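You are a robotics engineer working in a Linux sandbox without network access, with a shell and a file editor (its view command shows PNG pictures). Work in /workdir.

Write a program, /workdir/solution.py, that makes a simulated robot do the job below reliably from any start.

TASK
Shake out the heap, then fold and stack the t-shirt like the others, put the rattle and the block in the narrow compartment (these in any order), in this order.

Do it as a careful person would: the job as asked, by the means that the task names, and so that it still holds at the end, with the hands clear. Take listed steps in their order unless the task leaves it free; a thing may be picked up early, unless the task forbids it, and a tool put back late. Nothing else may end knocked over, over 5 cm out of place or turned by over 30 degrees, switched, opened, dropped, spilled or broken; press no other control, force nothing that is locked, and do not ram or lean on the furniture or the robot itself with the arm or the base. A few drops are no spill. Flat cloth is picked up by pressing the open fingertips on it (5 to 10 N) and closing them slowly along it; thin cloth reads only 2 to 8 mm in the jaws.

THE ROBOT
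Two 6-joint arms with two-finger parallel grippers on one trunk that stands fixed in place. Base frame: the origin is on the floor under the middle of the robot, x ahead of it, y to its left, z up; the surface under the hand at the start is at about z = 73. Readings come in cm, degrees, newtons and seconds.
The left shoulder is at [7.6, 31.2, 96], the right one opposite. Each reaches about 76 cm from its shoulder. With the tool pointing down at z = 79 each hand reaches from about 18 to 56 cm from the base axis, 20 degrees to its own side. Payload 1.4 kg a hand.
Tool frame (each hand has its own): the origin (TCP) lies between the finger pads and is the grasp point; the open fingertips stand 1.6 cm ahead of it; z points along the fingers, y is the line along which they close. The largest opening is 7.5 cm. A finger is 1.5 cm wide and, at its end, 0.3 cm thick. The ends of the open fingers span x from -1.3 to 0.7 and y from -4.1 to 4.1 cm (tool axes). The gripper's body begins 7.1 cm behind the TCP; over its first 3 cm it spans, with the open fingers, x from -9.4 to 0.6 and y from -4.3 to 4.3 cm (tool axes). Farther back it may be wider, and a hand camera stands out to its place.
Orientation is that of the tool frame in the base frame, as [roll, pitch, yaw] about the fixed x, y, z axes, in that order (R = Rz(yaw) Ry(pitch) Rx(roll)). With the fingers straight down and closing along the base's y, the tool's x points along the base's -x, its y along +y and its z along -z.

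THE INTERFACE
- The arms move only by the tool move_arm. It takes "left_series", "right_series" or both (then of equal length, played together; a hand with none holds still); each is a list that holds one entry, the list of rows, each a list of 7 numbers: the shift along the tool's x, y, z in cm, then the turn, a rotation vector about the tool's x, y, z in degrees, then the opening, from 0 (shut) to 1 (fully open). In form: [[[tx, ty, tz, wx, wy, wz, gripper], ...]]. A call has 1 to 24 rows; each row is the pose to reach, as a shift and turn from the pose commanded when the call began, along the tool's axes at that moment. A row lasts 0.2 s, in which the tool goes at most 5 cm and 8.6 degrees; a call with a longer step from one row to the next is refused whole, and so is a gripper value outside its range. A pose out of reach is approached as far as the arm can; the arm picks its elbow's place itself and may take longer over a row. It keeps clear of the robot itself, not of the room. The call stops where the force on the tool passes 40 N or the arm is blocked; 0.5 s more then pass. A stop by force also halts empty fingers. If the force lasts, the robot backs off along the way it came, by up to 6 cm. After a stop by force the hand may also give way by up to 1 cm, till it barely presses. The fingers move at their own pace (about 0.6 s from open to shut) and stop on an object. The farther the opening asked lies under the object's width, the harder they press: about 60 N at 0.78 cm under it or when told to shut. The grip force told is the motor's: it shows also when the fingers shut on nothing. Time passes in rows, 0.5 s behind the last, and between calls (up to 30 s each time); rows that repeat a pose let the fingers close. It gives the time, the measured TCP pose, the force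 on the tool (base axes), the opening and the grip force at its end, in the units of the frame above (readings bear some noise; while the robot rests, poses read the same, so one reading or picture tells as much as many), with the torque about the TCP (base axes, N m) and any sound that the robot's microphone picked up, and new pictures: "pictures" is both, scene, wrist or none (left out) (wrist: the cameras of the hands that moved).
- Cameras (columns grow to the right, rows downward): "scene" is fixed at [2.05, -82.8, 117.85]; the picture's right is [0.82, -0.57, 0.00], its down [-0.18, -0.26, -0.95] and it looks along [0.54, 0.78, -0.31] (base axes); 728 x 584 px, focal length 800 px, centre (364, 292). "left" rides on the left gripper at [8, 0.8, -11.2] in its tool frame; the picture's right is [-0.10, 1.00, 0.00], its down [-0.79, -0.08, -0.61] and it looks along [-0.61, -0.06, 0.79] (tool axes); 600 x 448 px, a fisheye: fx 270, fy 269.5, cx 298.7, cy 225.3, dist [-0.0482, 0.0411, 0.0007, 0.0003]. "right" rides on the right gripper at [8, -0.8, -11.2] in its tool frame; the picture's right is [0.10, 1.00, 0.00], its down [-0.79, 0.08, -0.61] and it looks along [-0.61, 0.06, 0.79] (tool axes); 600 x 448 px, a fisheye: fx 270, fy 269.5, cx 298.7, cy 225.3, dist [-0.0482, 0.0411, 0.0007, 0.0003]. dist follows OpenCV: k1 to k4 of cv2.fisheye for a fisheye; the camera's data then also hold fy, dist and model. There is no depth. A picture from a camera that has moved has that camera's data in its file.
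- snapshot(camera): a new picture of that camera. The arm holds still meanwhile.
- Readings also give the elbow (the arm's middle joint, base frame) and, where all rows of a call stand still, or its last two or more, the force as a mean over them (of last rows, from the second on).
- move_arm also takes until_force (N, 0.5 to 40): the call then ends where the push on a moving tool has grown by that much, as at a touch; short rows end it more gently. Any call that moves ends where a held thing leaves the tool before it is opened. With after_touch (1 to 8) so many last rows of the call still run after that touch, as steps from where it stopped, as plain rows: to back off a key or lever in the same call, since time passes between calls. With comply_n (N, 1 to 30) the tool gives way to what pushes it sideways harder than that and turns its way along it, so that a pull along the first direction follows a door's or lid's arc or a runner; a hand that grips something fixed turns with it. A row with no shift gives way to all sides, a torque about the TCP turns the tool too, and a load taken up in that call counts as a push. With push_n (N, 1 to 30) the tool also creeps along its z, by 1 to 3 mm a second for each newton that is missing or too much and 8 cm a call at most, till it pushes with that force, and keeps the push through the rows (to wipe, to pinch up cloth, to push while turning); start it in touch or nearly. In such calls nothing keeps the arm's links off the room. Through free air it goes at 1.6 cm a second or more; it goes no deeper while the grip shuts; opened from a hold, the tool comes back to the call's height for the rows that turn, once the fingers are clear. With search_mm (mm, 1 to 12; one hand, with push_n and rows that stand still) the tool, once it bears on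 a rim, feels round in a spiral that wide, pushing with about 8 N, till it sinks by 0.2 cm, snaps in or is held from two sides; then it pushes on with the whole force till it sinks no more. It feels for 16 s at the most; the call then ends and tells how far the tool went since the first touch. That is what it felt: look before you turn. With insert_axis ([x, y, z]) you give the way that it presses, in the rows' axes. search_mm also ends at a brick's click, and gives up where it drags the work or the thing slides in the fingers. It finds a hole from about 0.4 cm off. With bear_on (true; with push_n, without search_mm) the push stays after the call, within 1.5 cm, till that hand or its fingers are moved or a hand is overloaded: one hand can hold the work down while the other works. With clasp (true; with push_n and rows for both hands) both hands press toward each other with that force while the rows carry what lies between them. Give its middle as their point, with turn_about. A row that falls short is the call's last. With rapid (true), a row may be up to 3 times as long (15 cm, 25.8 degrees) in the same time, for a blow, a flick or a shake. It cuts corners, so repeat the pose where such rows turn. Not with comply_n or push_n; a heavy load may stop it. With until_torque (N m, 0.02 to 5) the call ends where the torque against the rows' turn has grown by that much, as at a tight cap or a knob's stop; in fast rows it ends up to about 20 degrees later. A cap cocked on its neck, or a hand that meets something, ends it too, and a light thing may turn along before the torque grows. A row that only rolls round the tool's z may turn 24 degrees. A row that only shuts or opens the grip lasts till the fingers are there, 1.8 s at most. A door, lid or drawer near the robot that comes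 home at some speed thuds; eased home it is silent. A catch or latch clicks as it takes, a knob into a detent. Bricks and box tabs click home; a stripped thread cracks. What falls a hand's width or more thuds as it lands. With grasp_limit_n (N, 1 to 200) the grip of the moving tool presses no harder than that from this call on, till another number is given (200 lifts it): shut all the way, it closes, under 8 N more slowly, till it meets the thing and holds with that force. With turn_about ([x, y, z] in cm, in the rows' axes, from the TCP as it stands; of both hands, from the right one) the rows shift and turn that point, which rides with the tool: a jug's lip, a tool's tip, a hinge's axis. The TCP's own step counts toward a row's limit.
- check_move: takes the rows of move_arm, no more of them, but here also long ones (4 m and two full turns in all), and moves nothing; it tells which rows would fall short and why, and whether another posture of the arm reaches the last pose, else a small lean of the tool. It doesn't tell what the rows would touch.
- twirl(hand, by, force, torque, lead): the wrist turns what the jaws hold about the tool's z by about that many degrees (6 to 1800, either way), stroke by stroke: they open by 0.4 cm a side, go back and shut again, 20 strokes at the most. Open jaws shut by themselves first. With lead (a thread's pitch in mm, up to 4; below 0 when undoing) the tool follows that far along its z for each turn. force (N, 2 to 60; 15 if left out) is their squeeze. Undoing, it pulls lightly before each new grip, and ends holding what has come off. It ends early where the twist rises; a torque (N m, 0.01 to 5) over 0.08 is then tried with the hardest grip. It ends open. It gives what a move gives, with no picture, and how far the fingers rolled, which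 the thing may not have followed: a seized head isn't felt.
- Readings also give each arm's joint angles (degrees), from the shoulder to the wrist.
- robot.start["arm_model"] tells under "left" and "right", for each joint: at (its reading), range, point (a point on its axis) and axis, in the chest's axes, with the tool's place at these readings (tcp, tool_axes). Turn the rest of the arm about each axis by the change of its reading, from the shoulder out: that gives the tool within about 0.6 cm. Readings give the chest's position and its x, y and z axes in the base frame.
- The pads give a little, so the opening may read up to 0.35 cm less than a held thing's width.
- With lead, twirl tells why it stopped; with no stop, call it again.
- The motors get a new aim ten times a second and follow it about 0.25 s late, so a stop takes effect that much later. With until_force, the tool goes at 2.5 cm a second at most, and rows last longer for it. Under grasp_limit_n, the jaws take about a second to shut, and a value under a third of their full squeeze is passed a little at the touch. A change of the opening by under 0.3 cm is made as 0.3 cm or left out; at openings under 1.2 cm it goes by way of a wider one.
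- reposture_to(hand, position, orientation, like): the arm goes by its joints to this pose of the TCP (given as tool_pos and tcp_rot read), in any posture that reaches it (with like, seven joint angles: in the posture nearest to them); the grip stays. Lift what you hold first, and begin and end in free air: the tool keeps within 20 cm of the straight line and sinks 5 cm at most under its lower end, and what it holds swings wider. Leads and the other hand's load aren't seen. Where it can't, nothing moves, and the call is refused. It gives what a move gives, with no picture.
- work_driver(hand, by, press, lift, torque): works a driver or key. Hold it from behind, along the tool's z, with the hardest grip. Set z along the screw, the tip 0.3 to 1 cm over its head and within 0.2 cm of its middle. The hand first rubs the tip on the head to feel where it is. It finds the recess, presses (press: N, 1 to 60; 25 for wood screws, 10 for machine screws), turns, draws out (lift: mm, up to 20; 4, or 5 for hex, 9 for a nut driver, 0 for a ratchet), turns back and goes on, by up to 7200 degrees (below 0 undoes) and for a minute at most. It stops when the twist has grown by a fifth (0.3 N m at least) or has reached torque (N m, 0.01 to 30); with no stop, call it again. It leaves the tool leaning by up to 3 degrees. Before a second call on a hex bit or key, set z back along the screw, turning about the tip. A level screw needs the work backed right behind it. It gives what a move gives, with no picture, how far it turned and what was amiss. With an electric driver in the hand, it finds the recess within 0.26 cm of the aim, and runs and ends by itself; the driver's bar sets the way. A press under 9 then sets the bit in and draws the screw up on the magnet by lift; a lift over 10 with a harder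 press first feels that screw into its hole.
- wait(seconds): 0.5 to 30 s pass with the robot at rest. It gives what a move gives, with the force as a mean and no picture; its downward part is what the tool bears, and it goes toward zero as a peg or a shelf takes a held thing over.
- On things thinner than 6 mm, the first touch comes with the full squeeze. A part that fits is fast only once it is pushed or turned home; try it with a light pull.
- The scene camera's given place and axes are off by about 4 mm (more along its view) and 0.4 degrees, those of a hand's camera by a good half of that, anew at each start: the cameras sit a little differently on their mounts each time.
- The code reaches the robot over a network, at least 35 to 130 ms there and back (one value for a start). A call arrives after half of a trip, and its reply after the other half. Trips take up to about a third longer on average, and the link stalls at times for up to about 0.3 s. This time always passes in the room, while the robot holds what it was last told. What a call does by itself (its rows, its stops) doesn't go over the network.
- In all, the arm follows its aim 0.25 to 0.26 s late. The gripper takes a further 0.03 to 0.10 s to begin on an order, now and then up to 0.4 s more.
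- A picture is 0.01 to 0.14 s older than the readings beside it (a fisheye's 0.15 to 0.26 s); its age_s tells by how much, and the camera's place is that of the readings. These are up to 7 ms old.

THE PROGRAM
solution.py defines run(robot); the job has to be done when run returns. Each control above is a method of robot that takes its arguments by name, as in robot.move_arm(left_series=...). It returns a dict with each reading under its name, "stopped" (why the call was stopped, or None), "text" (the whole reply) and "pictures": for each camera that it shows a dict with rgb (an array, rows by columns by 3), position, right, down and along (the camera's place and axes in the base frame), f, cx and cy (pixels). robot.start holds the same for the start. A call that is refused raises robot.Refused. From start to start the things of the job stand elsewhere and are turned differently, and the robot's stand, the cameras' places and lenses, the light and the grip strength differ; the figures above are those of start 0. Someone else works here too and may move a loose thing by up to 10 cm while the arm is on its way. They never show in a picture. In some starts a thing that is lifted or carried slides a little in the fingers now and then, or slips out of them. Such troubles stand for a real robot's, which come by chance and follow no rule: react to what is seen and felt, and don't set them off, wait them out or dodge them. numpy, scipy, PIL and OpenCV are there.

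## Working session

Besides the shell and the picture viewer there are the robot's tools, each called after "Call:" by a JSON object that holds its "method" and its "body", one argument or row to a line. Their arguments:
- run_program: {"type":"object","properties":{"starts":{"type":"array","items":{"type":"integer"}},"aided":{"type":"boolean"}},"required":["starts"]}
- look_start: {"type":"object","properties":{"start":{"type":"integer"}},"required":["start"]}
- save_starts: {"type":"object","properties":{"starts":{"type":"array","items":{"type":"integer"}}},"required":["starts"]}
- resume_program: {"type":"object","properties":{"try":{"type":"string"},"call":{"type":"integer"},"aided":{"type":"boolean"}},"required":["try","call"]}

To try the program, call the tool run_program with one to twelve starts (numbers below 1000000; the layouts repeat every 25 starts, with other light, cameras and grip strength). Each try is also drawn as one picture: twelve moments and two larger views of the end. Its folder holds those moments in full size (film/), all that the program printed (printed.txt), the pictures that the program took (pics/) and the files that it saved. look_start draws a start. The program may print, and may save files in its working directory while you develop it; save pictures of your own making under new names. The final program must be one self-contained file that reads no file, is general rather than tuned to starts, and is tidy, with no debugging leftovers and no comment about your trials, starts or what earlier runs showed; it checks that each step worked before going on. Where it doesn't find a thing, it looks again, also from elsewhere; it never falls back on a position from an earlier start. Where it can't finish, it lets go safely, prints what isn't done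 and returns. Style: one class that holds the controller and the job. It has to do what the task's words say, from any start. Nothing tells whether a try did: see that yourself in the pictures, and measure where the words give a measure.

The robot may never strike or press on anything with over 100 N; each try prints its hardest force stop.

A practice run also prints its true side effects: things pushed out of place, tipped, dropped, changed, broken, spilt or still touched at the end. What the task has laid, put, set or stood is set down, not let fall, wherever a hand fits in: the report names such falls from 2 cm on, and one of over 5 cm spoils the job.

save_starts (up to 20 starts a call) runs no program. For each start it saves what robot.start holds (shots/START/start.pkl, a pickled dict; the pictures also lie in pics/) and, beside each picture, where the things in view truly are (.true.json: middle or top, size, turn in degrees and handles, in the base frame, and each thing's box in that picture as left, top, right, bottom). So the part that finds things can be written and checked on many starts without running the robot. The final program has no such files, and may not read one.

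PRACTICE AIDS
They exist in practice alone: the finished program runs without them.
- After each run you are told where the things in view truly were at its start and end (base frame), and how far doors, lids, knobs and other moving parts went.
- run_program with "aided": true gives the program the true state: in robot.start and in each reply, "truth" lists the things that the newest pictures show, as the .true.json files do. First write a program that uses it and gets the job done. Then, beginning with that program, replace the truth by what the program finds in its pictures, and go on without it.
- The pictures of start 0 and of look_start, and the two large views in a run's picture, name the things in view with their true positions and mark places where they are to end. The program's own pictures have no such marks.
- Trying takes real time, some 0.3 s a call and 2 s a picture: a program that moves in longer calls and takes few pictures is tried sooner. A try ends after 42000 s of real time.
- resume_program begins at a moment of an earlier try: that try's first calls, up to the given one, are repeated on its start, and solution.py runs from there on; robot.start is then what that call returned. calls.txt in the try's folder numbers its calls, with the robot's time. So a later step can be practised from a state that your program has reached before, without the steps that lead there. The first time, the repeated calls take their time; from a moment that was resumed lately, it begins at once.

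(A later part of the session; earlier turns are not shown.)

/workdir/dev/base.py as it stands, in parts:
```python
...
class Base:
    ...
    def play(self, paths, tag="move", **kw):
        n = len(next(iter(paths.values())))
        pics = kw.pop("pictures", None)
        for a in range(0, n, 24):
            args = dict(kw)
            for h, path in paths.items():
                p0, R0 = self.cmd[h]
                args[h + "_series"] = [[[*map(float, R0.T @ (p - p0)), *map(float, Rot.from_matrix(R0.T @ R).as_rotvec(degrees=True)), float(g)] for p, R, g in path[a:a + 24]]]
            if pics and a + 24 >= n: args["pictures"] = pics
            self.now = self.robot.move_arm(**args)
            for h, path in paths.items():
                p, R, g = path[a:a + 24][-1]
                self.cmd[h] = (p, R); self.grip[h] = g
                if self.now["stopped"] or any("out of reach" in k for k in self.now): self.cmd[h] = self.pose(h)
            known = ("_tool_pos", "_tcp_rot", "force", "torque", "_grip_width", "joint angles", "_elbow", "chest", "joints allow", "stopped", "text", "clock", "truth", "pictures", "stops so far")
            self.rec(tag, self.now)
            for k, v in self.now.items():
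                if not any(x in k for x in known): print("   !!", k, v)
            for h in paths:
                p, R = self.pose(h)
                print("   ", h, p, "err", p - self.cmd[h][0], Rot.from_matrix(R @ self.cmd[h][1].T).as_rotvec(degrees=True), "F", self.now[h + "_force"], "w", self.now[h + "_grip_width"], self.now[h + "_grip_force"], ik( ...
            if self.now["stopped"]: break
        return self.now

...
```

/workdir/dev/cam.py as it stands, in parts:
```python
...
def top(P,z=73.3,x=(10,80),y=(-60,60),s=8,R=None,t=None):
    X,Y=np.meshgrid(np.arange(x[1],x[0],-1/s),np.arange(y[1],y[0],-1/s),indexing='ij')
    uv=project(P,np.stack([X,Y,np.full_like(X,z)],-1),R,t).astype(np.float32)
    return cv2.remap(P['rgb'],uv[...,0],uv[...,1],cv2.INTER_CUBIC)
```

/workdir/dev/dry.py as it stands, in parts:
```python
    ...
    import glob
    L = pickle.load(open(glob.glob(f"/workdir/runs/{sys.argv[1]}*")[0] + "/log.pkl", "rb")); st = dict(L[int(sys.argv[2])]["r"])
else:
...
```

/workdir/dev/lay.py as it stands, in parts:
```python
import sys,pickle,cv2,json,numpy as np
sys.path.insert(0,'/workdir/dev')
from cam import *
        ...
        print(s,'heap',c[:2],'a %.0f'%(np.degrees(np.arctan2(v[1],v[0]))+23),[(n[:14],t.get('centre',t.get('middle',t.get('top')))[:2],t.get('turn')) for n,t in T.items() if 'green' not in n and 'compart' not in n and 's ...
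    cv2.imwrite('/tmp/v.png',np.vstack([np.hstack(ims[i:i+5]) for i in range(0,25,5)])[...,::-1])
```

Call:
{"method": "run_program", "body": {
  "starts": [22,47,72,97,122,147,172,197,222,247,272,297],
  "aided": true
}}

```text
start 22: the program ran to its end; ended at 75 s after 41 calls; force stops 0; side effects: none; picture: runs/009_start22/film.png
truly, at the start (base frame, cm): green baby t-shirt middle [47.1, -4.9, 75.3], its own corners (two of the hem, then the upper outer ends) [[38.0, -4.9, 73.2], [43.6, -12.1, 74.5], [50.6, -14.7, 74.1], [45.9, 5.8, 73.1]], the middle of its top edge [56.8, -10.5, 74.5], 24% lying open; rattle middle [40.8, 39.3, 74.6], turned -101.0 degrees; narrow compartment top [65.1, -43.4, 73.6], turned -87.0 degrees; block middle [38.9, 22.0, 74.9], turned -47.0 degrees; folded baby t-shirt middle [47.4, -44.8, 76.6], turned -86.0 degrees; folded baby t-shirt middle [48.0, -44.1, 74.6], turned -88.0 degrees
truly, at the end (base frame, cm): green baby t-shirt middle [44.0, -10.0, 73.8], its own corners (two of the hem, then the upper outer ends) [[62.1, -6.8, 75.1], [63.9, -19.3, 73.6], [39.3, -23.1, 73.1], [35.6, -10.4, 76.4]], the middle of its top edge [27.2, -6.8, 73.2], 64% lying open; rattle middle [40.8, 39.3, 74.6], turned -101.0 degrees; narrow compartment top [65.1, -43.4, 73.6], turned -87.0 degrees; block middle [38.9, 22.0, 74.9], turned -47.0 degrees; folded baby t-shirt middle [47.4, -44.8, 76.6], turned -86.0 degrees; folded baby t-shirt middle [48.0, -44.1, 74.6], turned -88.0 degrees; wooden gift tray middle [52.3, -44.1, 74.3], turned -87.0 degrees
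truly, parts that move: light switch rocker turns from -7 (shut) to 7 (open) degrees: -7 at the start, -7 to -7 on the way, -7 at the end
EXC     return self._answer()
           ~~~~~~~~~~~~^^
Refused: row 1 steps farther than a row can; nothing moved

start 47: the program ran to its end; ended at 141 s after 71 calls; force stops 0; side effects: none; picture: runs/009_start47/film.png
truly, at the start (base frame, cm): green baby t-shirt middle [47.1, -4.9, 75.3], its own corners (two of the hem, then the upper outer ends) [[38.0, -4.8, 73.2], [43.6, -12.1, 74.5], [50.6, -14.7, 74.1], [45.9, 5.8, 73.1]], the middle of its top edge [56.9, -10.5, 74.5], 24% lying open; rattle middle [40.7, 39.3, 74.6], turned -101.0 degrees; narrow compartment top [65.1, -43.3, 73.6], turned -87.0 degrees; block middle [38.9, 22.0, 74.9], turned -47.0 degrees
truly, at the end (base frame, cm): green baby t-shirt middle [52.9, -40.5, 78.8], its own corners (two of the hem, then the upper outer ends) [[37.8, -42.3, 78.4], [61.2, -43.7, 78.6], [51.9, -38.1, 80.4], [56.7, -36.8, 77.7]], the middle of its top edge [60.3, -30.5, 75.7], 28% lying open; rattle middle [40.7, 39.3, 74.6], turned -101.0 degrees; narrow compartment top [65.1, -43.3, 73.6], turned -87.0 degrees; block middle [38.9, 22.0, 74.9], turned -47.0 degrees; folded baby t-shirt middle [47.4, -44.7, 76.6], turned -85.0 degrees; folded baby t-shirt middle [48.0, -44.1, 74.6], turned -88.0 degrees; wooden gift tray middle [52.3, -44.1, 74.3], turned -87.0 degrees
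truly, parts that move: light switch rocker turns from -7 (shut) to 7 (open) degrees: -7 at the start, -7 to -7 on the way, -7 at the end

start 72: the program ran to its end; ended at 145 s after 71 calls; force stops 0; side effects: none; picture: runs/009_start72/film.png
truly, at the start (base frame, cm): green baby t-shirt middle [47.1, -4.9, 75.3], its own corners (two of the hem, then the upper outer ends) [[38.0, -4.8, 73.2], [43.6, -12.1, 74.5], [50.6, -14.7, 74.1], [45.9, 5.8, 73.1]], the middle of its top edge [56.9, -10.5, 74.5], 24% lying open; rattle middle [40.7, 39.3, 74.6], turned -101.0 degrees; narrow compartment top [65.1, -43.3, 73.6], turned -87.0 degrees; block middle [38.9, 22.0, 74.9], turned -47.0 degrees
truly, at the end (base frame, cm): green baby t-shirt middle [42.9, -45.8, 79.8], its own corners (two of the hem, then the upper outer ends) [[58.4, -44.1, 78.3], [38.0, -43.2, 77.6], [41.2, -45.9, 78.9], [42.1, -50.7, 80.0]], the middle of its top edge [48.1, -44.2, 80.9], 22% lying open; rattle middle [40.7, 39.3, 74.6], turned -101.0 degrees; narrow compartment top [65.1, -43.3, 73.6], turned -87.0 degrees; block middle [38.9, 22.0, 74.9], turned -47.0 degrees; folded baby t-shirt middle [47.4, -44.7, 76.6], turned -85.0 degrees; folded baby t-shirt middle [48.0, -44.1, 74.6], turned -88.0 degrees; wooden gift tray middle [52.3, -44.1, 74.3], turned -87.0 degrees
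truly, parts that move: light switch rocker turns from -7 (shut) to 7 (open) degrees: -7 at the start, -7 to -7 on the way, -7 at the end

start 97: the program ran to its end; ended at 144 s after 71 calls; force stops 0; side effects: none; picture: runs/009_start97/film.png
truly, at the start (base frame, cm): green baby t-shirt middle [47.1, -4.9, 75.3], its own corners (two of the hem, then the upper outer ends) [[38.0, -4.9, 73.2], [43.6, -12.1, 74.5], [50.6, -14.7, 74.1], [45.9, 5.8, 73.1]], the middle of its top edge [56.8, -10.5, 74.5], 24% lying open; rattle middle [40.8, 39.3, 74.6], turned -101.0 degrees; narrow compartment top [65.1, -43.4, 73.6], turned -87.0 degrees; block middle [38.9, 22.0, 74.9], turned -47.0 degrees; folded baby t-shirt middle [47.4, -44.8, 76.6], turned -86.0 degrees; folded baby t-shirt middle [48.0, -44.1, 74.6], turned -88.0 degrees
truly, at the end (base frame, cm): green baby t-shirt middle [28.8, -47.2, 75.1], its own corners (two of the hem, then the upper outer ends) [[35.6, -34.3, 75.8], [42.0, -49.0, 79.4], [29.8, -45.6, 73.5], [24.0, -52.0, 73.7]], the middle of its top edge [34.3, -49.8, 76.4], 26% lying open; rattle middle [40.8, 39.3, 74.6], turned -101.0 degrees; narrow compartment top [65.1, -43.4, 73.6], turned -87.0 degrees; block middle [38.9, 22.0, 74.9], turned -47.0 degrees; folded baby t-shirt middle [47.4, -44.8, 76.6], turned -86.0 degrees; folded baby t-shirt middle [48.0, -44.1, 74.6], turned -88.0 degrees; wooden gift tray middle [52.3, -44.1, 74.3], turned -87.0 degrees

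start 122: the program ran to its end; ended at 77 s after 41 calls; force stops 0; side effects: none; picture: runs/009_start122/film.png
truly, at the start (base frame, cm): green baby t-shirt middle [47.1, -4.9, 75.3], its own corners (two of the hem, then the upper outer ends) [[38.0, -4.8, 73.2], [43.6, -12.1, 74.5], [50.6, -14.7, 74.1], [45.9, 5.8, 73.1]], the middle of its top edge [56.9, -10.5, 74.5], 24% lying open; rattle middle [40.7, 39.3, 74.6], turned -101.0 degrees; narrow compartment top [65.1, -43.3, 73.6], turned -87.0 degrees; block middle [38.9, 22.0, 74.9], turned -47.0 degrees; folded baby t-shirt middle [47.4, -44.7, 76.6], turned -85.0 degrees; folded baby t-shirt middle [48.0, -44.1, 74.6], turned -88.0 degrees
truly, at the end (base frame, cm): green baby t-shirt middle [42.3, -8.0, 73.9], its own corners (two of the hem, then the upper outer ends) [[54.2, 6.9, 73.2], [62.2, -17.6, 73.2], [36.3, -24.9, 73.4], [36.3, -4.9, 76.0]], the middle of its top edge [26.6, -4.2, 73.2], 67% lying open; rattle middle [40.7, 39.3, 74.6], turned -101.0 degrees; narrow compartment top [65.1, -43.3, 73.6], turned -87.0 degrees; block middle [38.9, 22.0, 74.9], turned -47.0 degrees; folded baby t-shirt middle [48.0, -44.1, 74.6], turned -88.0 degrees; folded baby t-shirt middle [47.4, -44.7, 76.6], turned -85.0 degrees; wooden gift tray middle [52.3, -44.1, 74.3], turned -87.0 degrees
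truly, parts that move: light switch rocker turns from -7 (shut) to 7 (open) degrees: -7 at the start, -7 to -7 on the way, -7 at the end
EXC     return self._answer()
           ~~~~~~~~~~~~^^
Refused: row 1 steps farther than a row can; nothing moved

start 147: the program ran to its end; ended at 146 s after 71 calls; force stops 0; side effects: none; picture: runs/009_start147/film.png
truly, at the start (base frame, cm): green baby t-shirt middle [47.1, -4.9, 75.3], its own corners (two of the hem, then the upper outer ends) [[38.0, -4.8, 73.2], [43.6, -12.1, 74.5], [50.6, -14.7, 74.1], [45.9, 5.8, 73.1]], the middle of its top edge [56.9, -10.5, 74.5], 24% lying open; rattle middle [40.7, 39.3, 74.6], turned -101.0 degrees; narrow compartment top [65.1, -43.3, 73.6], turned -87.0 degrees; block middle [38.9, 22.0, 74.9], turned -47.0 degrees; folded baby t-shirt middle [47.4, -44.7, 76.6], turned -85.0 degrees; folded baby t-shirt middle [48.0, -44.1, 74.6], turned -88.0 degrees; wooden gift tray middle [52.3, -44.1, 74.3], turned -87.0 degrees
truly, at the end (base frame, cm): green baby t-shirt middle [50.1, -38.5, 78.7], its own corners (two of the hem, then the upper outer ends) [[54.8, -40.1, 81.8], [44.2, -46.7, 80.1], [46.3, -35.8, 77.6], [55.6, -27.7, 75.3]], the middle of its top edge [57.6, -29.4, 73.9], 30% lying open; rattle middle [40.7, 39.3, 74.6], turned -101.0 degrees; narrow compartment top [65.1, -43.3, 73.6], turned -87.0 degrees; block middle [38.9, 22.0, 74.9], turned -47.0 degrees; folded baby t-shirt middle [47.4, -44.7, 76.6], turned -85.0 degrees; folded baby t-shirt middle [48.0, -44.1, 74.6], turned -88.0 degrees; wooden gift tray middle [52.3, -44.1, 74.3], turned -87.0 degrees
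truly, parts that move: light switch rocker turns from -7 (shut) to 7 (open) degrees: -7 at the start, -7 to -7 on the way, -7 at the end

start 172: the program ran to its end; ended at 142 s after 71 calls; force stops 0; side effects: none; picture: runs/009_start172/film.png
truly, at the start (base frame, cm): green baby t-shirt middle [47.1, -4.9, 75.3], its own corners (two of the hem, then the upper outer ends) [[38.0, -4.8, 73.2], [43.6, -12.1, 74.5], [50.6, -14.7, 74.1], [45.9, 5.8, 73.1]], the middle of its top edge [56.9, -10.5, 74.5], 24% lying open; rattle middle [40.7, 39.3, 74.6], turned -101.0 degrees; narrow compartment top [65.1, -43.3, 73.6], turned -87.0 degrees; block middle [38.9, 22.0, 74.9], turned -47.0 degrees
truly, at the end (base frame, cm): green baby t-shirt middle [50.1, -37.6, 78.4], its own corners (two of the hem, then the upper outer ends) [[43.1, -48.8, 79.0], [38.7, -49.6, 78.0], [54.5, -28.4, 75.9], [53.4, -32.4, 77.6]], the middle of its top edge [50.2, -27.5, 73.2], 29% lying open; rattle middle [40.7, 39.3, 74.6], turned -101.0 degrees; narrow compartment top [65.1, -43.3, 73.6], turned -87.0 degrees; block middle [38.9, 22.0, 74.9], turned -47.0 degrees; folded baby t-shirt middle [47.4, -44.7, 76.6], turned -85.0 degrees; folded baby t-shirt middle [48.0, -44.1, 74.6], turned -88.0 degrees; wooden gift tray middle [52.3, -44.1, 74.3], turned -87.0 degrees
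truly, parts that move: light switch rocker turns from -7 (shut) to 7 (open) degrees: -7 at the start, -7 to -7 on the way, -7 at the end

start 197: the program ran to its end; ended at 147 s after 71 calls; force stops 0; side effects: none; picture: runs/009_start197/film.png
truly, at the start (base frame, cm): green baby t-shirt middle [47.1, -4.9, 75.3], its own corners (two of the hem, then the upper outer ends) [[38.0, -4.9, 73.2], [43.6, -12.1, 74.5], [50.6, -14.7, 74.1], [45.9, 5.8, 73.1]], the middle of its top edge [56.8, -10.5, 74.5], 24% lying open; rattle middle [40.8, 39.3, 74.6], turned -101.0 degrees; narrow compartment top [65.1, -43.4, 73.6], turned -87.0 degrees; block middle [38.9, 22.0, 74.9], turned -47.0 degrees; folded baby t-shirt middle [47.4, -44.8, 76.6], turned -86.0 degrees; folded baby t-shirt middle [48.0, -44.1, 74.6], turned -88.0 degrees
truly, at the end (base frame, cm): green baby t-shirt middle [48.2, -40.5, 79.0], its own corners (two of the hem, then the upper outer ends) [[43.6, -36.6, 81.6], [42.9, -53.2, 77.8], [51.1, -39.7, 77.8], [48.4, -32.9, 75.6]], the middle of its top edge [56.8, -31.8, 75.8], 28% lying open; rattle middle [40.8, 39.3, 74.6], turned -101.0 degrees; narrow compartment top [65.1, -43.4, 73.6], turned -87.0 degrees; block middle [38.9, 22.0, 74.9], turned -47.0 degrees; folded baby t-shirt middle [47.4, -44.8, 76.6], turned -86.0 degrees; folded baby t-shirt middle [48.0, -44.1, 74.6], turned -88.0 degrees; wooden gift tray middle [52.3, -44.1, 74.3], turned -87.0 degrees
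truly, parts that move: light switch rocker turns from -7 (shut) to 7 (open) degrees: -7 at the start, -7 to -7 on the way, -7 at the end

start 222: the program ran to its end; ended at 79 s after 41 calls; force stops 0; side effects: none; picture: runs/009_start222/film.png
truly, at the start (base frame, cm): green baby t-shirt middle [47.1, -4.9, 75.3], its own corners (two of the hem, then the upper outer ends) [[38.0, -4.9, 73.2], [43.6, -12.1, 74.5], [50.6, -14.7, 74.1], [45.9, 5.8, 73.1]], the middle of its top edge [56.8, -10.5, 74.5], 24% lying open; rattle middle [40.8, 39.3, 74.6], turned -101.0 degrees; narrow compartment top [65.1, -43.4, 73.6], turned -87.0 degrees; block middle [38.9, 22.0, 74.9], turned -47.0 degrees; folded baby t-shirt middle [47.4, -44.8, 76.6], turned -86.0 degrees; folded baby t-shirt middle [48.0, -44.1, 74.6], turned -88.0 degrees
truly, at the end (base frame, cm): green baby t-shirt middle [42.5, -8.7, 73.7], its own corners (two of the hem, then the upper outer ends) [[62.3, -7.0, 74.4], [62.4, -18.4, 74.0], [36.5, -23.3, 73.1], [32.5, -11.7, 75.6]], the middle of its top edge [25.6, -4.9, 73.1], 65% lying open; rattle middle [40.8, 39.3, 74.6], turned -101.0 degrees; narrow compartment top [65.1, -43.4, 73.6], turned -87.0 degrees; block middle [38.9, 22.0, 74.9], turned -47.0 degrees; folded baby t-shirt middle [47.4, -44.8, 76.6], turned -86.0 degrees; folded baby t-shirt middle [48.0, -44.1, 74.6], turned -88.0 degrees; wooden gift tray middle [52.3, -44.1, 74.3], turned -87.0 degrees
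truly, parts that move: light switch rocker turns from -7 (shut) to 7 (open) degrees: -7 at the start, -7 to -7 on the way, -7 at the end
EXC     return self._answer()
           ~~~~~~~~~~~~^^
Refused: row 1 steps farther than a row can; nothing moved

start 247: the program ran to its end; ended at 139 s after 71 calls; force stops 0; side effects: none; picture: runs/009_start247/film.png
truly, at the start (base frame, cm): green baby t-shirt middle [47.1, -4.9, 75.3], its own corners (two of the hem, then the upper outer ends) [[38.0, -4.9, 73.2], [43.6, -12.1, 74.5], [50.6, -14.7, 74.1], [45.9, 5.8, 73.1]], the middle of its top edge [56.8, -10.5, 74.5], 24% lying open; rattle middle [40.8, 39.3, 74.6], turned -101.0 degrees; narrow compartment top [65.1, -43.4, 73.6], turned -87.0 degrees; block middle [38.9, 22.0, 74.9], turned -47.0 degrees; folded baby t-shirt middle [47.4, -44.8, 76.6], turned -86.0 degrees; folded baby t-shirt middle [48.0, -44.1, 74.6], turned -88.0 degrees
truly, at the end (base frame, cm): green baby t-shirt middle [49.2, -37.6, 77.5], its own corners (two of the hem, then the upper outer ends) [[60.7, -47.8, 76.0], [38.8, -51.5, 77.8], [31.0, -36.4, 74.7], [53.9, -30.3, 73.1]], the middle of its top edge [51.2, -29.9, 77.1], 44% lying open; rattle middle [40.8, 39.3, 74.6], turned -101.0 degrees; narrow compartment top [65.1, -43.4, 73.6], turned -87.0 degrees; block middle [38.9, 22.0, 74.9], turned -47.0 degrees; folded baby t-shirt middle [47.4, -44.8, 76.6], turned -86.0 degrees; folded baby t-shirt middle [48.0, -44.1, 74.6], turned -88.0 degrees; wooden gift tray middle [52.3, -44.1, 74.3], turned -87.0 degrees
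truly, parts that move: light switch rocker turns from -7 (shut) to 7 (open) degrees: -7 at the start, -7 to -7 on the way, -7 at the end

start 272: the program ran to its end; ended at 121 s after 63 calls; force stops 0; side effects: none; picture: runs/009_start272/film.png
truly, at the start (base frame, cm): green baby t-shirt middle [47.1, -4.9, 75.3], its own corners (two of the hem, then the upper outer ends) [[38.0, -4.9, 73.2], [43.6, -12.1, 74.5], [50.6, -14.7, 74.1], [45.9, 5.8, 73.1]], the middle of its top edge [56.8, -10.5, 74.5], 24% lying open; rattle middle [40.8, 39.3, 74.6], turned -101.0 degrees; narrow compartment top [65.1, -43.4, 73.6], turned -87.0 degrees; block middle [38.9, 22.0, 74.9], turned -47.0 degrees; folded baby t-shirt middle [47.4, -44.8, 76.6], turned -86.0 degrees; folded baby t-shirt middle [48.0, -44.1, 74.6], turned -88.0 degrees
truly, at the end (base frame, cm): green baby t-shirt middle [60.6, -6.5, 74.5], its own corners (two of the hem, then the upper outer ends) [[62.9, -8.1, 73.9], [61.2, -7.5, 74.2], [72.8, -5.2, 73.7], [66.1, -10.4, 73.5]], the middle of its top edge [63.1, -5.4, 75.6], 27% lying open; rattle middle [40.8, 39.3, 74.6], turned -101.0 degrees; narrow compartment top [65.1, -43.4, 73.6], turned -87.0 degrees; block middle [38.9, 22.0, 74.9], turned -47.0 degrees; wooden gift tray middle [52.3, -44.1, 74.3], turned -87.0 degrees; folded baby t-shirt middle [48.0, -44.1, 74.6], turned -88.0 degrees; folded baby t-shirt middle [47.4, -44.8, 76.6], turned -86.0 degrees
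truly, parts that move: light switch rocker turns from -7 (shut) to 7 (open) degrees: -7 at the start, -7 to -7 on the way, -7 at the end
EXC     return self._answer()
           ~~~~~~~~~~~~^^
Refused: row 1 steps farther than a row can; nothing moved

start 297: the program ran to its end; ended at 115 s after 63 calls; force stops 0; side effects: none; picture: runs/009_start297/film.png
truly, at the start (base frame, cm): green baby t-shirt middle [47.1, -4.9, 75.3], its own corners (two of the hem, then the upper outer ends) [[38.0, -4.9, 73.2], [43.6, -12.1, 74.5], [50.6, -14.7, 74.1], [45.9, 5.8, 73.1]], the middle of its top edge [56.8, -10.5, 74.5], 24% lying open; rattle middle [40.8, 39.3, 74.6], turned -101.0 degrees; narrow compartment top [65.1, -43.4, 73.6], turned -87.0 degrees; block middle [38.9, 22.0, 74.9], turned -47.0 degrees
truly, at the end (base frame, cm): green baby t-shirt middle [57.1, -8.9, 75.3], its own corners (two of the hem, then the upper outer ends) [[50.4, 5.4, 73.4], [67.5, -5.5, 75.0], [51.0, -9.5, 79.1], [58.8, -9.1, 76.6]], the middle of its top edge [60.3, -17.6, 73.2], 27% lying open; rattle middle [40.8, 39.3, 74.6], turned -101.0 degrees; narrow compartment top [65.1, -43.4, 73.6], turned -87.0 degrees; block middle [38.9, 22.0, 74.9], turned -47.0 degrees; wooden gift tray middle [52.3, -44.1, 74.3], turned -87.0 degrees; folded baby t-shirt middle [48.0, -44.1, 74.6], turned -88.0 degrees; folded baby t-shirt middle [47.4, -44.8, 76.6], turned -86.0 degrees
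truly, parts that move: light switch rocker turns from -7 (shut) to 7 (open) degrees: -7 at the start, -7 to -7 on the way, -7 at the end
EXC     return self._answer()
           ~~~~~~~~~~~~^^
Refused: row 1 steps farther than a row can; nothing moved
```

```bash
cd /workdir && cat > dev/tops.py <<'E'
"""tops.py RUN [starts] : rectified views of each 'view' call, one row per start"""
import sys,glob,pickle,cv2,numpy as np
sys.path.insert(0,'/workdir/dev')
from cam import *
runs=sorted(glob.glob(f'/workdir/runs/{sys.argv[1]}*'),key=lambda r:int(r.split('start')[-1].split('_')[0]))
cols=[]
S=5.5
for run in runs:
    L=pickle.load(open(run+'/log.pkl','rb'));col=[]
    for i,e in enumerate(L):
        if e['tag']=='view':
            P=e['r']['pictures'];P=P.get('right') or P['left']
            t=[t for t in e['r']['truth'] if 'green' in t['name']];c=t[0]['centre'] if t else [45,0]
            im=top(P,x=(c[0]-24,c[0]+24),y=(c[1]-28,c[1]+28),s=S)[:264,:308].astype(float);im=np.clip(im*150/np.median(im),0,255).astype(np.uint8)
            cv2.putText(im,run.split('start')[-1]+':%d'%i,(2,14),0,.5,(255,0,0),1);col.append(im)
    cols.append(col)
sel=eval(sys.argv[2]) if len(sys.argv)>2 else range(max(map(len,cols)))
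cols=[np.vstack([c[i] if i<len(c) else 0*c[0] for i in sel]) for c in cols]
while len(cols)%6: cols.append(0*cols[0])
cv2.imwrite('/tmp/v.png',np.vstack([np.hstack(cols[i:i+6]) for i in range(0,len(cols),6)])[...,::-1])
E
python dev/tops.py 009 "[1,2,3,4]"; grep -h -E "!!|IK" runs/009_*/dbg.txt | cut -c1-160 | sort | uniq -c | sort -rn | head; grep clock runs/009_start47/dbg.txt | tail -1
```

```text
      1    !! right hand out of reach, approached as far as the arm can row 9 (row 9: the arm would meet the other arm; short by 2.0 cm and 0.0 degrees)
      1    !! right hand out of reach, approached as far as the arm can row 8 (row 8: the arm would meet the other arm; short by 0.6 cm and 0.0 degrees)
      1    !! right hand out of reach, approached as far as the arm can row 7 (row 7: the arm would meet the other arm; short by 2.3 cm and 1.0 degrees)
      1    !! right hand out of reach, approached as far as the arm can row 7 (row 7: the arm would meet the other arm; short by 1.8 cm and 0.0 degrees)
      1    !! right hand out of reach, approached as far as the arm can row 7 (row 7: the arm would meet the other arm; short by 1.7 cm and 0.0 degrees)
      1    !! right hand out of reach, approached as far as the arm can row 4 (row 4: the arm would meet the other arm; short by 2.9 cm and 2.0 degrees)
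      1    !! right hand out of reach, approached as far as the arm can row 4 (row 4: the arm would meet the other arm; short by 1.9 cm and 0.0 degrees)
      1    !! right hand out of reach, approached as far as the arm can row 4 (row 4: the arm would meet the other arm; short by 1.7 cm and 0.0 degrees)
      1    !! right hand out of reach, approached as far as the arm can row 4 (row 4: the arm would meet the other arm; short by 1.6 cm and 0.0 degrees)
      1    !! right hand out of reach, approached as far as the arm can row 4 (row 4: the arm would meet the other arm; short by 1.2 cm and 0.0 degrees)
71 swing wall 1699.6 clock 141.0 stop None
```

View /tmp/v.png

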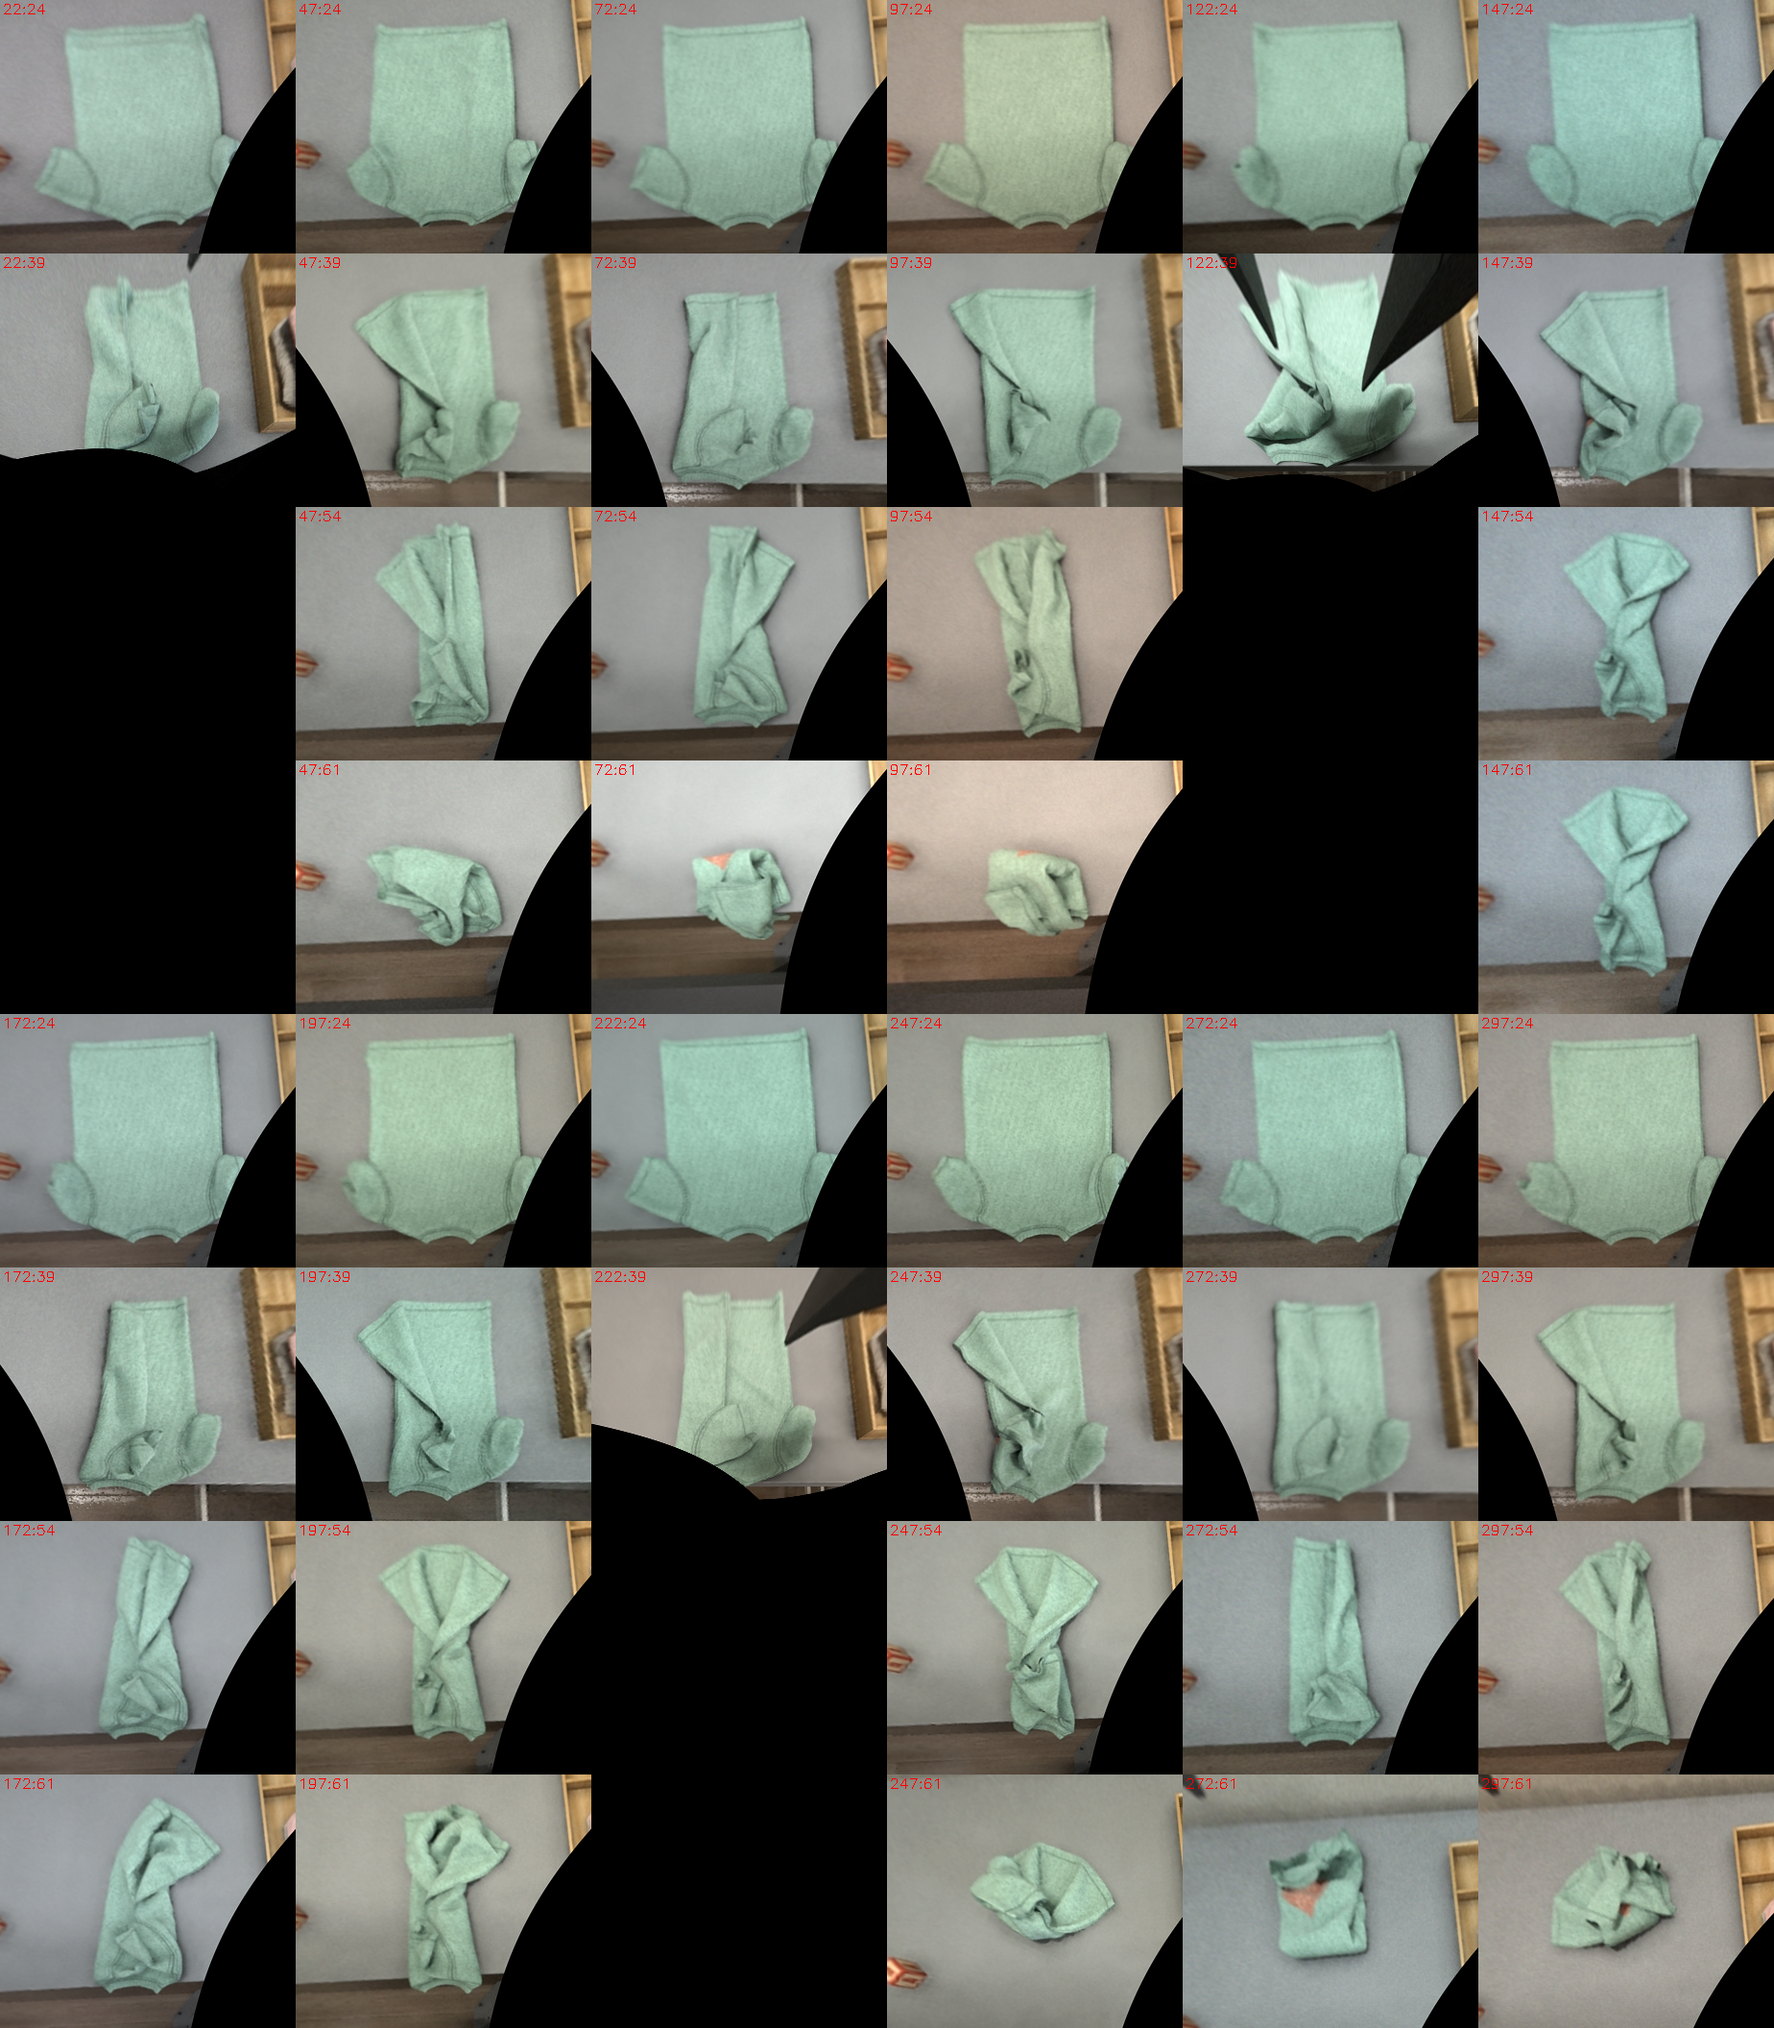

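```bash
cd /workdir && ls runs/009_start72/pics/*.png | xargs -n1 basename | tr '\n' ' '; echo; for s in 22 147 172 197 247 272 297; do grep -A2 "!!" runs/009_start$s/dbg.txt | cut -c1-170 | sed 's/hand out of reach, approached as far as the arm can//' | head -7; done; cat > dev/pick.py <<'E'
"""pick.py RUN cols start:idx:cam ..."""
import sys,glob,cv2,numpy as np,pickle
cols=int(sys.argv[2]);W=min(728,1920//cols);H=int(W*.77);ims=[];C={}
for a in sys.argv[3:]:
    s,i,c=a.split(':')[:3]
    if s not in C: C={s:pickle.load(open(glob.glob(f'/workdir/runs/{sys.argv[1]}_start{s}')[0]+'/log.pkl','rb'))}
    try: im=C[s][int(i)]['r']['pictures'][dict(l='left',r='right',s='scene')[c]]['rgb']
    except Exception: im=np.zeros((10,10,3),np.uint8)
    if c!='s' and a.count(':')==2: im=im[:310,100:500] if len(im)>10 else im
    im=cv2.resize(im,(W,H),interpolation=cv2.INTER_AREA if im.shape[1]>W else cv2.INTER_CUBIC);cv2.putText(im,a,(4,16),0,.55,(255,0,0),2);ims.append(im)
while len(ims)%cols: ims.append(0*ims[0])
cv2.imwrite('/tmp/v.png',np.vstack([np.hstack(ims[i:i+cols]) for i in range(0,len(ims),cols)])[...,::-1])
E
python dev/pick.py 009 4 72:20:s 272:20:s 47:20:s 97:20:s 272:58:s 272:61:s 72:58:s 72:61:s 72:65:s 72:66:l 72:67:s 72:68:s
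```

```text
000_left.png 000_right.png 000_scene.png 001_right.png 018_left.png 018_right.png 020_left.png 020_right.png 022_left.png 022_right.png 026_scene.png 031_left.png 031_right.png 031_scene.png 033_left.png 034_left.png 037_right.png 039_left.png 042_left.png 043_left.png 046_right.png 049_left.png 050_left.png 050_scene.png 052_right.png 053_right.png 056_left.png 058_right.png 061_right.png 062_right.png 065_left.png 067_right.png 068_right.png 068_scene.png 070_right.png 071_right.png 073_right.png 073_scene.png 076_right.png 076_scene.png 078_right.png 079_right.png 081_right.png 081_scene.png 082_left.png 083_scene.png 084_right.png 084_scene.png 087_right.png 087_scene.png 
   !! left  row 1 (row 1: the arm would meet the other arm; short by 0.9 cm and 2.0 degrees)
    left [ 33.9 -10.6  87.8] err [0. 0. 0.] [0. 0. 0.] F [-0.3, -0.2, -0.5] w 7.47 0.0 [-65.  57.  48.  72.  43.  66.]
    shirt [[62.1, -6.8, 75.1], [63.9, -19.3, 73.6], [39.3, -23.1, 73.1], [35.6, -10.4, 76.4]] neck [27.2, -6.8, 73.2] open 0.64 top 76.6 [[28.4, 0.6, 73.6], [31.2, -21.4,
--
   !! right  row 1 (row 1: the arm would meet the other arm; short by 4.0 cm and 6.0 degrees)
    right [ 32.5 -22.2 109.8] err [0. 0. 0.] [0. 0. 0.] F [-0.8, 0.5, -0.1] w 3.77 0.0 [10. -5. 82. 83. 21. 45.]
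Traceback (most recent call last):
--
   !! right  row 3 (row 3: the arm would meet the other arm; short by 0.6 cm and 1.0 degrees)
    right [33.5 -1.1 82.3] err [0. 0. 0.] [0. 0. 0.] F [1.0, 3.0, -0.3] w 2.27 0.0 [ 58.  57.  64.  77. -42. -60.]
    shirt [[52.1, 5.2, 73.2], [51.6, -19.0, 74.0], [32.9, -7.3, 77.6], [35.2, -1.9, 74.7]] neck [24.7, -5.5, 71.8] open 0.4 top 78.7 [[23.7, -12.8, 73.3], [52.5, -18.4, 7
   !! right  row 4 (row 4: the arm would meet the other arm; short by 1.2 cm and 0.0 degrees)
    right [33.4 -2.4 85.2] err [0. 0. 0.] [0. 0. 0.] F [-0.8, -2.0, -1.0] w 2.2 0.0 [ 51.  41.  79.  64. -25. -49.]
    shirt [[57.9, -8.7, 73.9], [57.7, -15.4, 73.1], [35.7, -7.3, 76.2], [33.8, -6.6, 74.6]] neck [25.8, -5.1, 73.1] open 0.4 top 77.5 [[26.2, -13.6, 73.7], [57.5, -16.6, 
--
   !! right  row 7 (row 7: the arm would meet the other arm; short by 1.8 cm and 0.0 degrees)
    left [46.1  1.2 86.2] err [0. 0. 0.] [0. 0. 0.] F [1.9, -2.9, 0.1] w 0.0 41.2 [-41.  39.  83.  34.  24.  35.]
    right [ 48.3 -12.9  86.4] err [0. 0. 0.] [0. 0. 0.] F [0.1, -0.9, -0.1] w 0.31 53.9 [ 25.  29.  97.  26. -14. -20.]
   !! right  row 7 (row 7: the arm would meet the other arm; short by 2.3 cm and 1.0 degrees)
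    left [46.3  1.2 86.2] err [0. 0. 0.] [0. 0. 0.] F [2.9, -1.8, -0.7] w 0.0 36.7 [-41.  38.  83.  33.  24.  33.]
    right [ 48.6 -12.9  85.7] err [0. 0. 0.] [0. 0. 0.] F [2.5, 1.4, 0.0] w 0.07 54.1 [ 25.  31.  96.  26. -15. -21.]
   !! left  row 3 (row 3: the arm would meet the other arm; short by 2.1 cm and 1.0 degrees)
    left [33.3 -9.9 81.6] err [0. 0. 0.] [0. 0. 0.] F [-0.4, 0.0, -1.0] w 2.26 0.1 [-62.  65.  43.  73.  30.  50.]
    shirt [[52.9, 5.6, 74.1], [60.2, -17.4, 73.6], [35.5, -20.9, 73.1], [35.2, -1.4, 76.0]] neck [24.4, -3.5, 72.5] open 0.6 top 78.3 [[24.5, -0.4, 72.9], [29.3, -20.2, 7
--
   !! right  row 4 (row 4: the arm would meet the other arm; short by 2.9 cm and 2.0 degrees)
    right [33.6 -0.8 82.7] err [0. 0. 0.] [0. 0. 0.] F [1.2, 0.5, 0.3] w 2.22 0.0 [ 59.  61.  58.  82. -44. -56.]
    shirt [[53.1, 6.2, 74.1], [51.5, -16.8, 73.2], [36.8, -10.5, 76.5], [35.2, -0.8, 75.2]] neck [24.3, -3.8, 71.8] open 0.4 top 78.2 [[23.5, -11.3, 72.6], [52.5, -16.3, 
   !! right  row 4 (row 4: the arm would meet the other arm; short by 1.9 cm and 0.0 degrees)
    right [33.4 -2.7 84.6] err [0. 0. 0.] [0. 0. 0.] F [-0.4, -0.2, -1.2] w 2.24 0.1 [ 51.  40.  82.  61. -25. -49.]
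    shirt [[62.6, -8.6, 74.4], [60.4, -8.1, 75.7], [30.7, -4.3, 77.0], [35.8, -9.4, 74.9]] neck [26.1, -5.8, 73.2] open 0.42 top 77.0 [[26.5, 0.8, 73.3], [27.7, -14.1, 74
```

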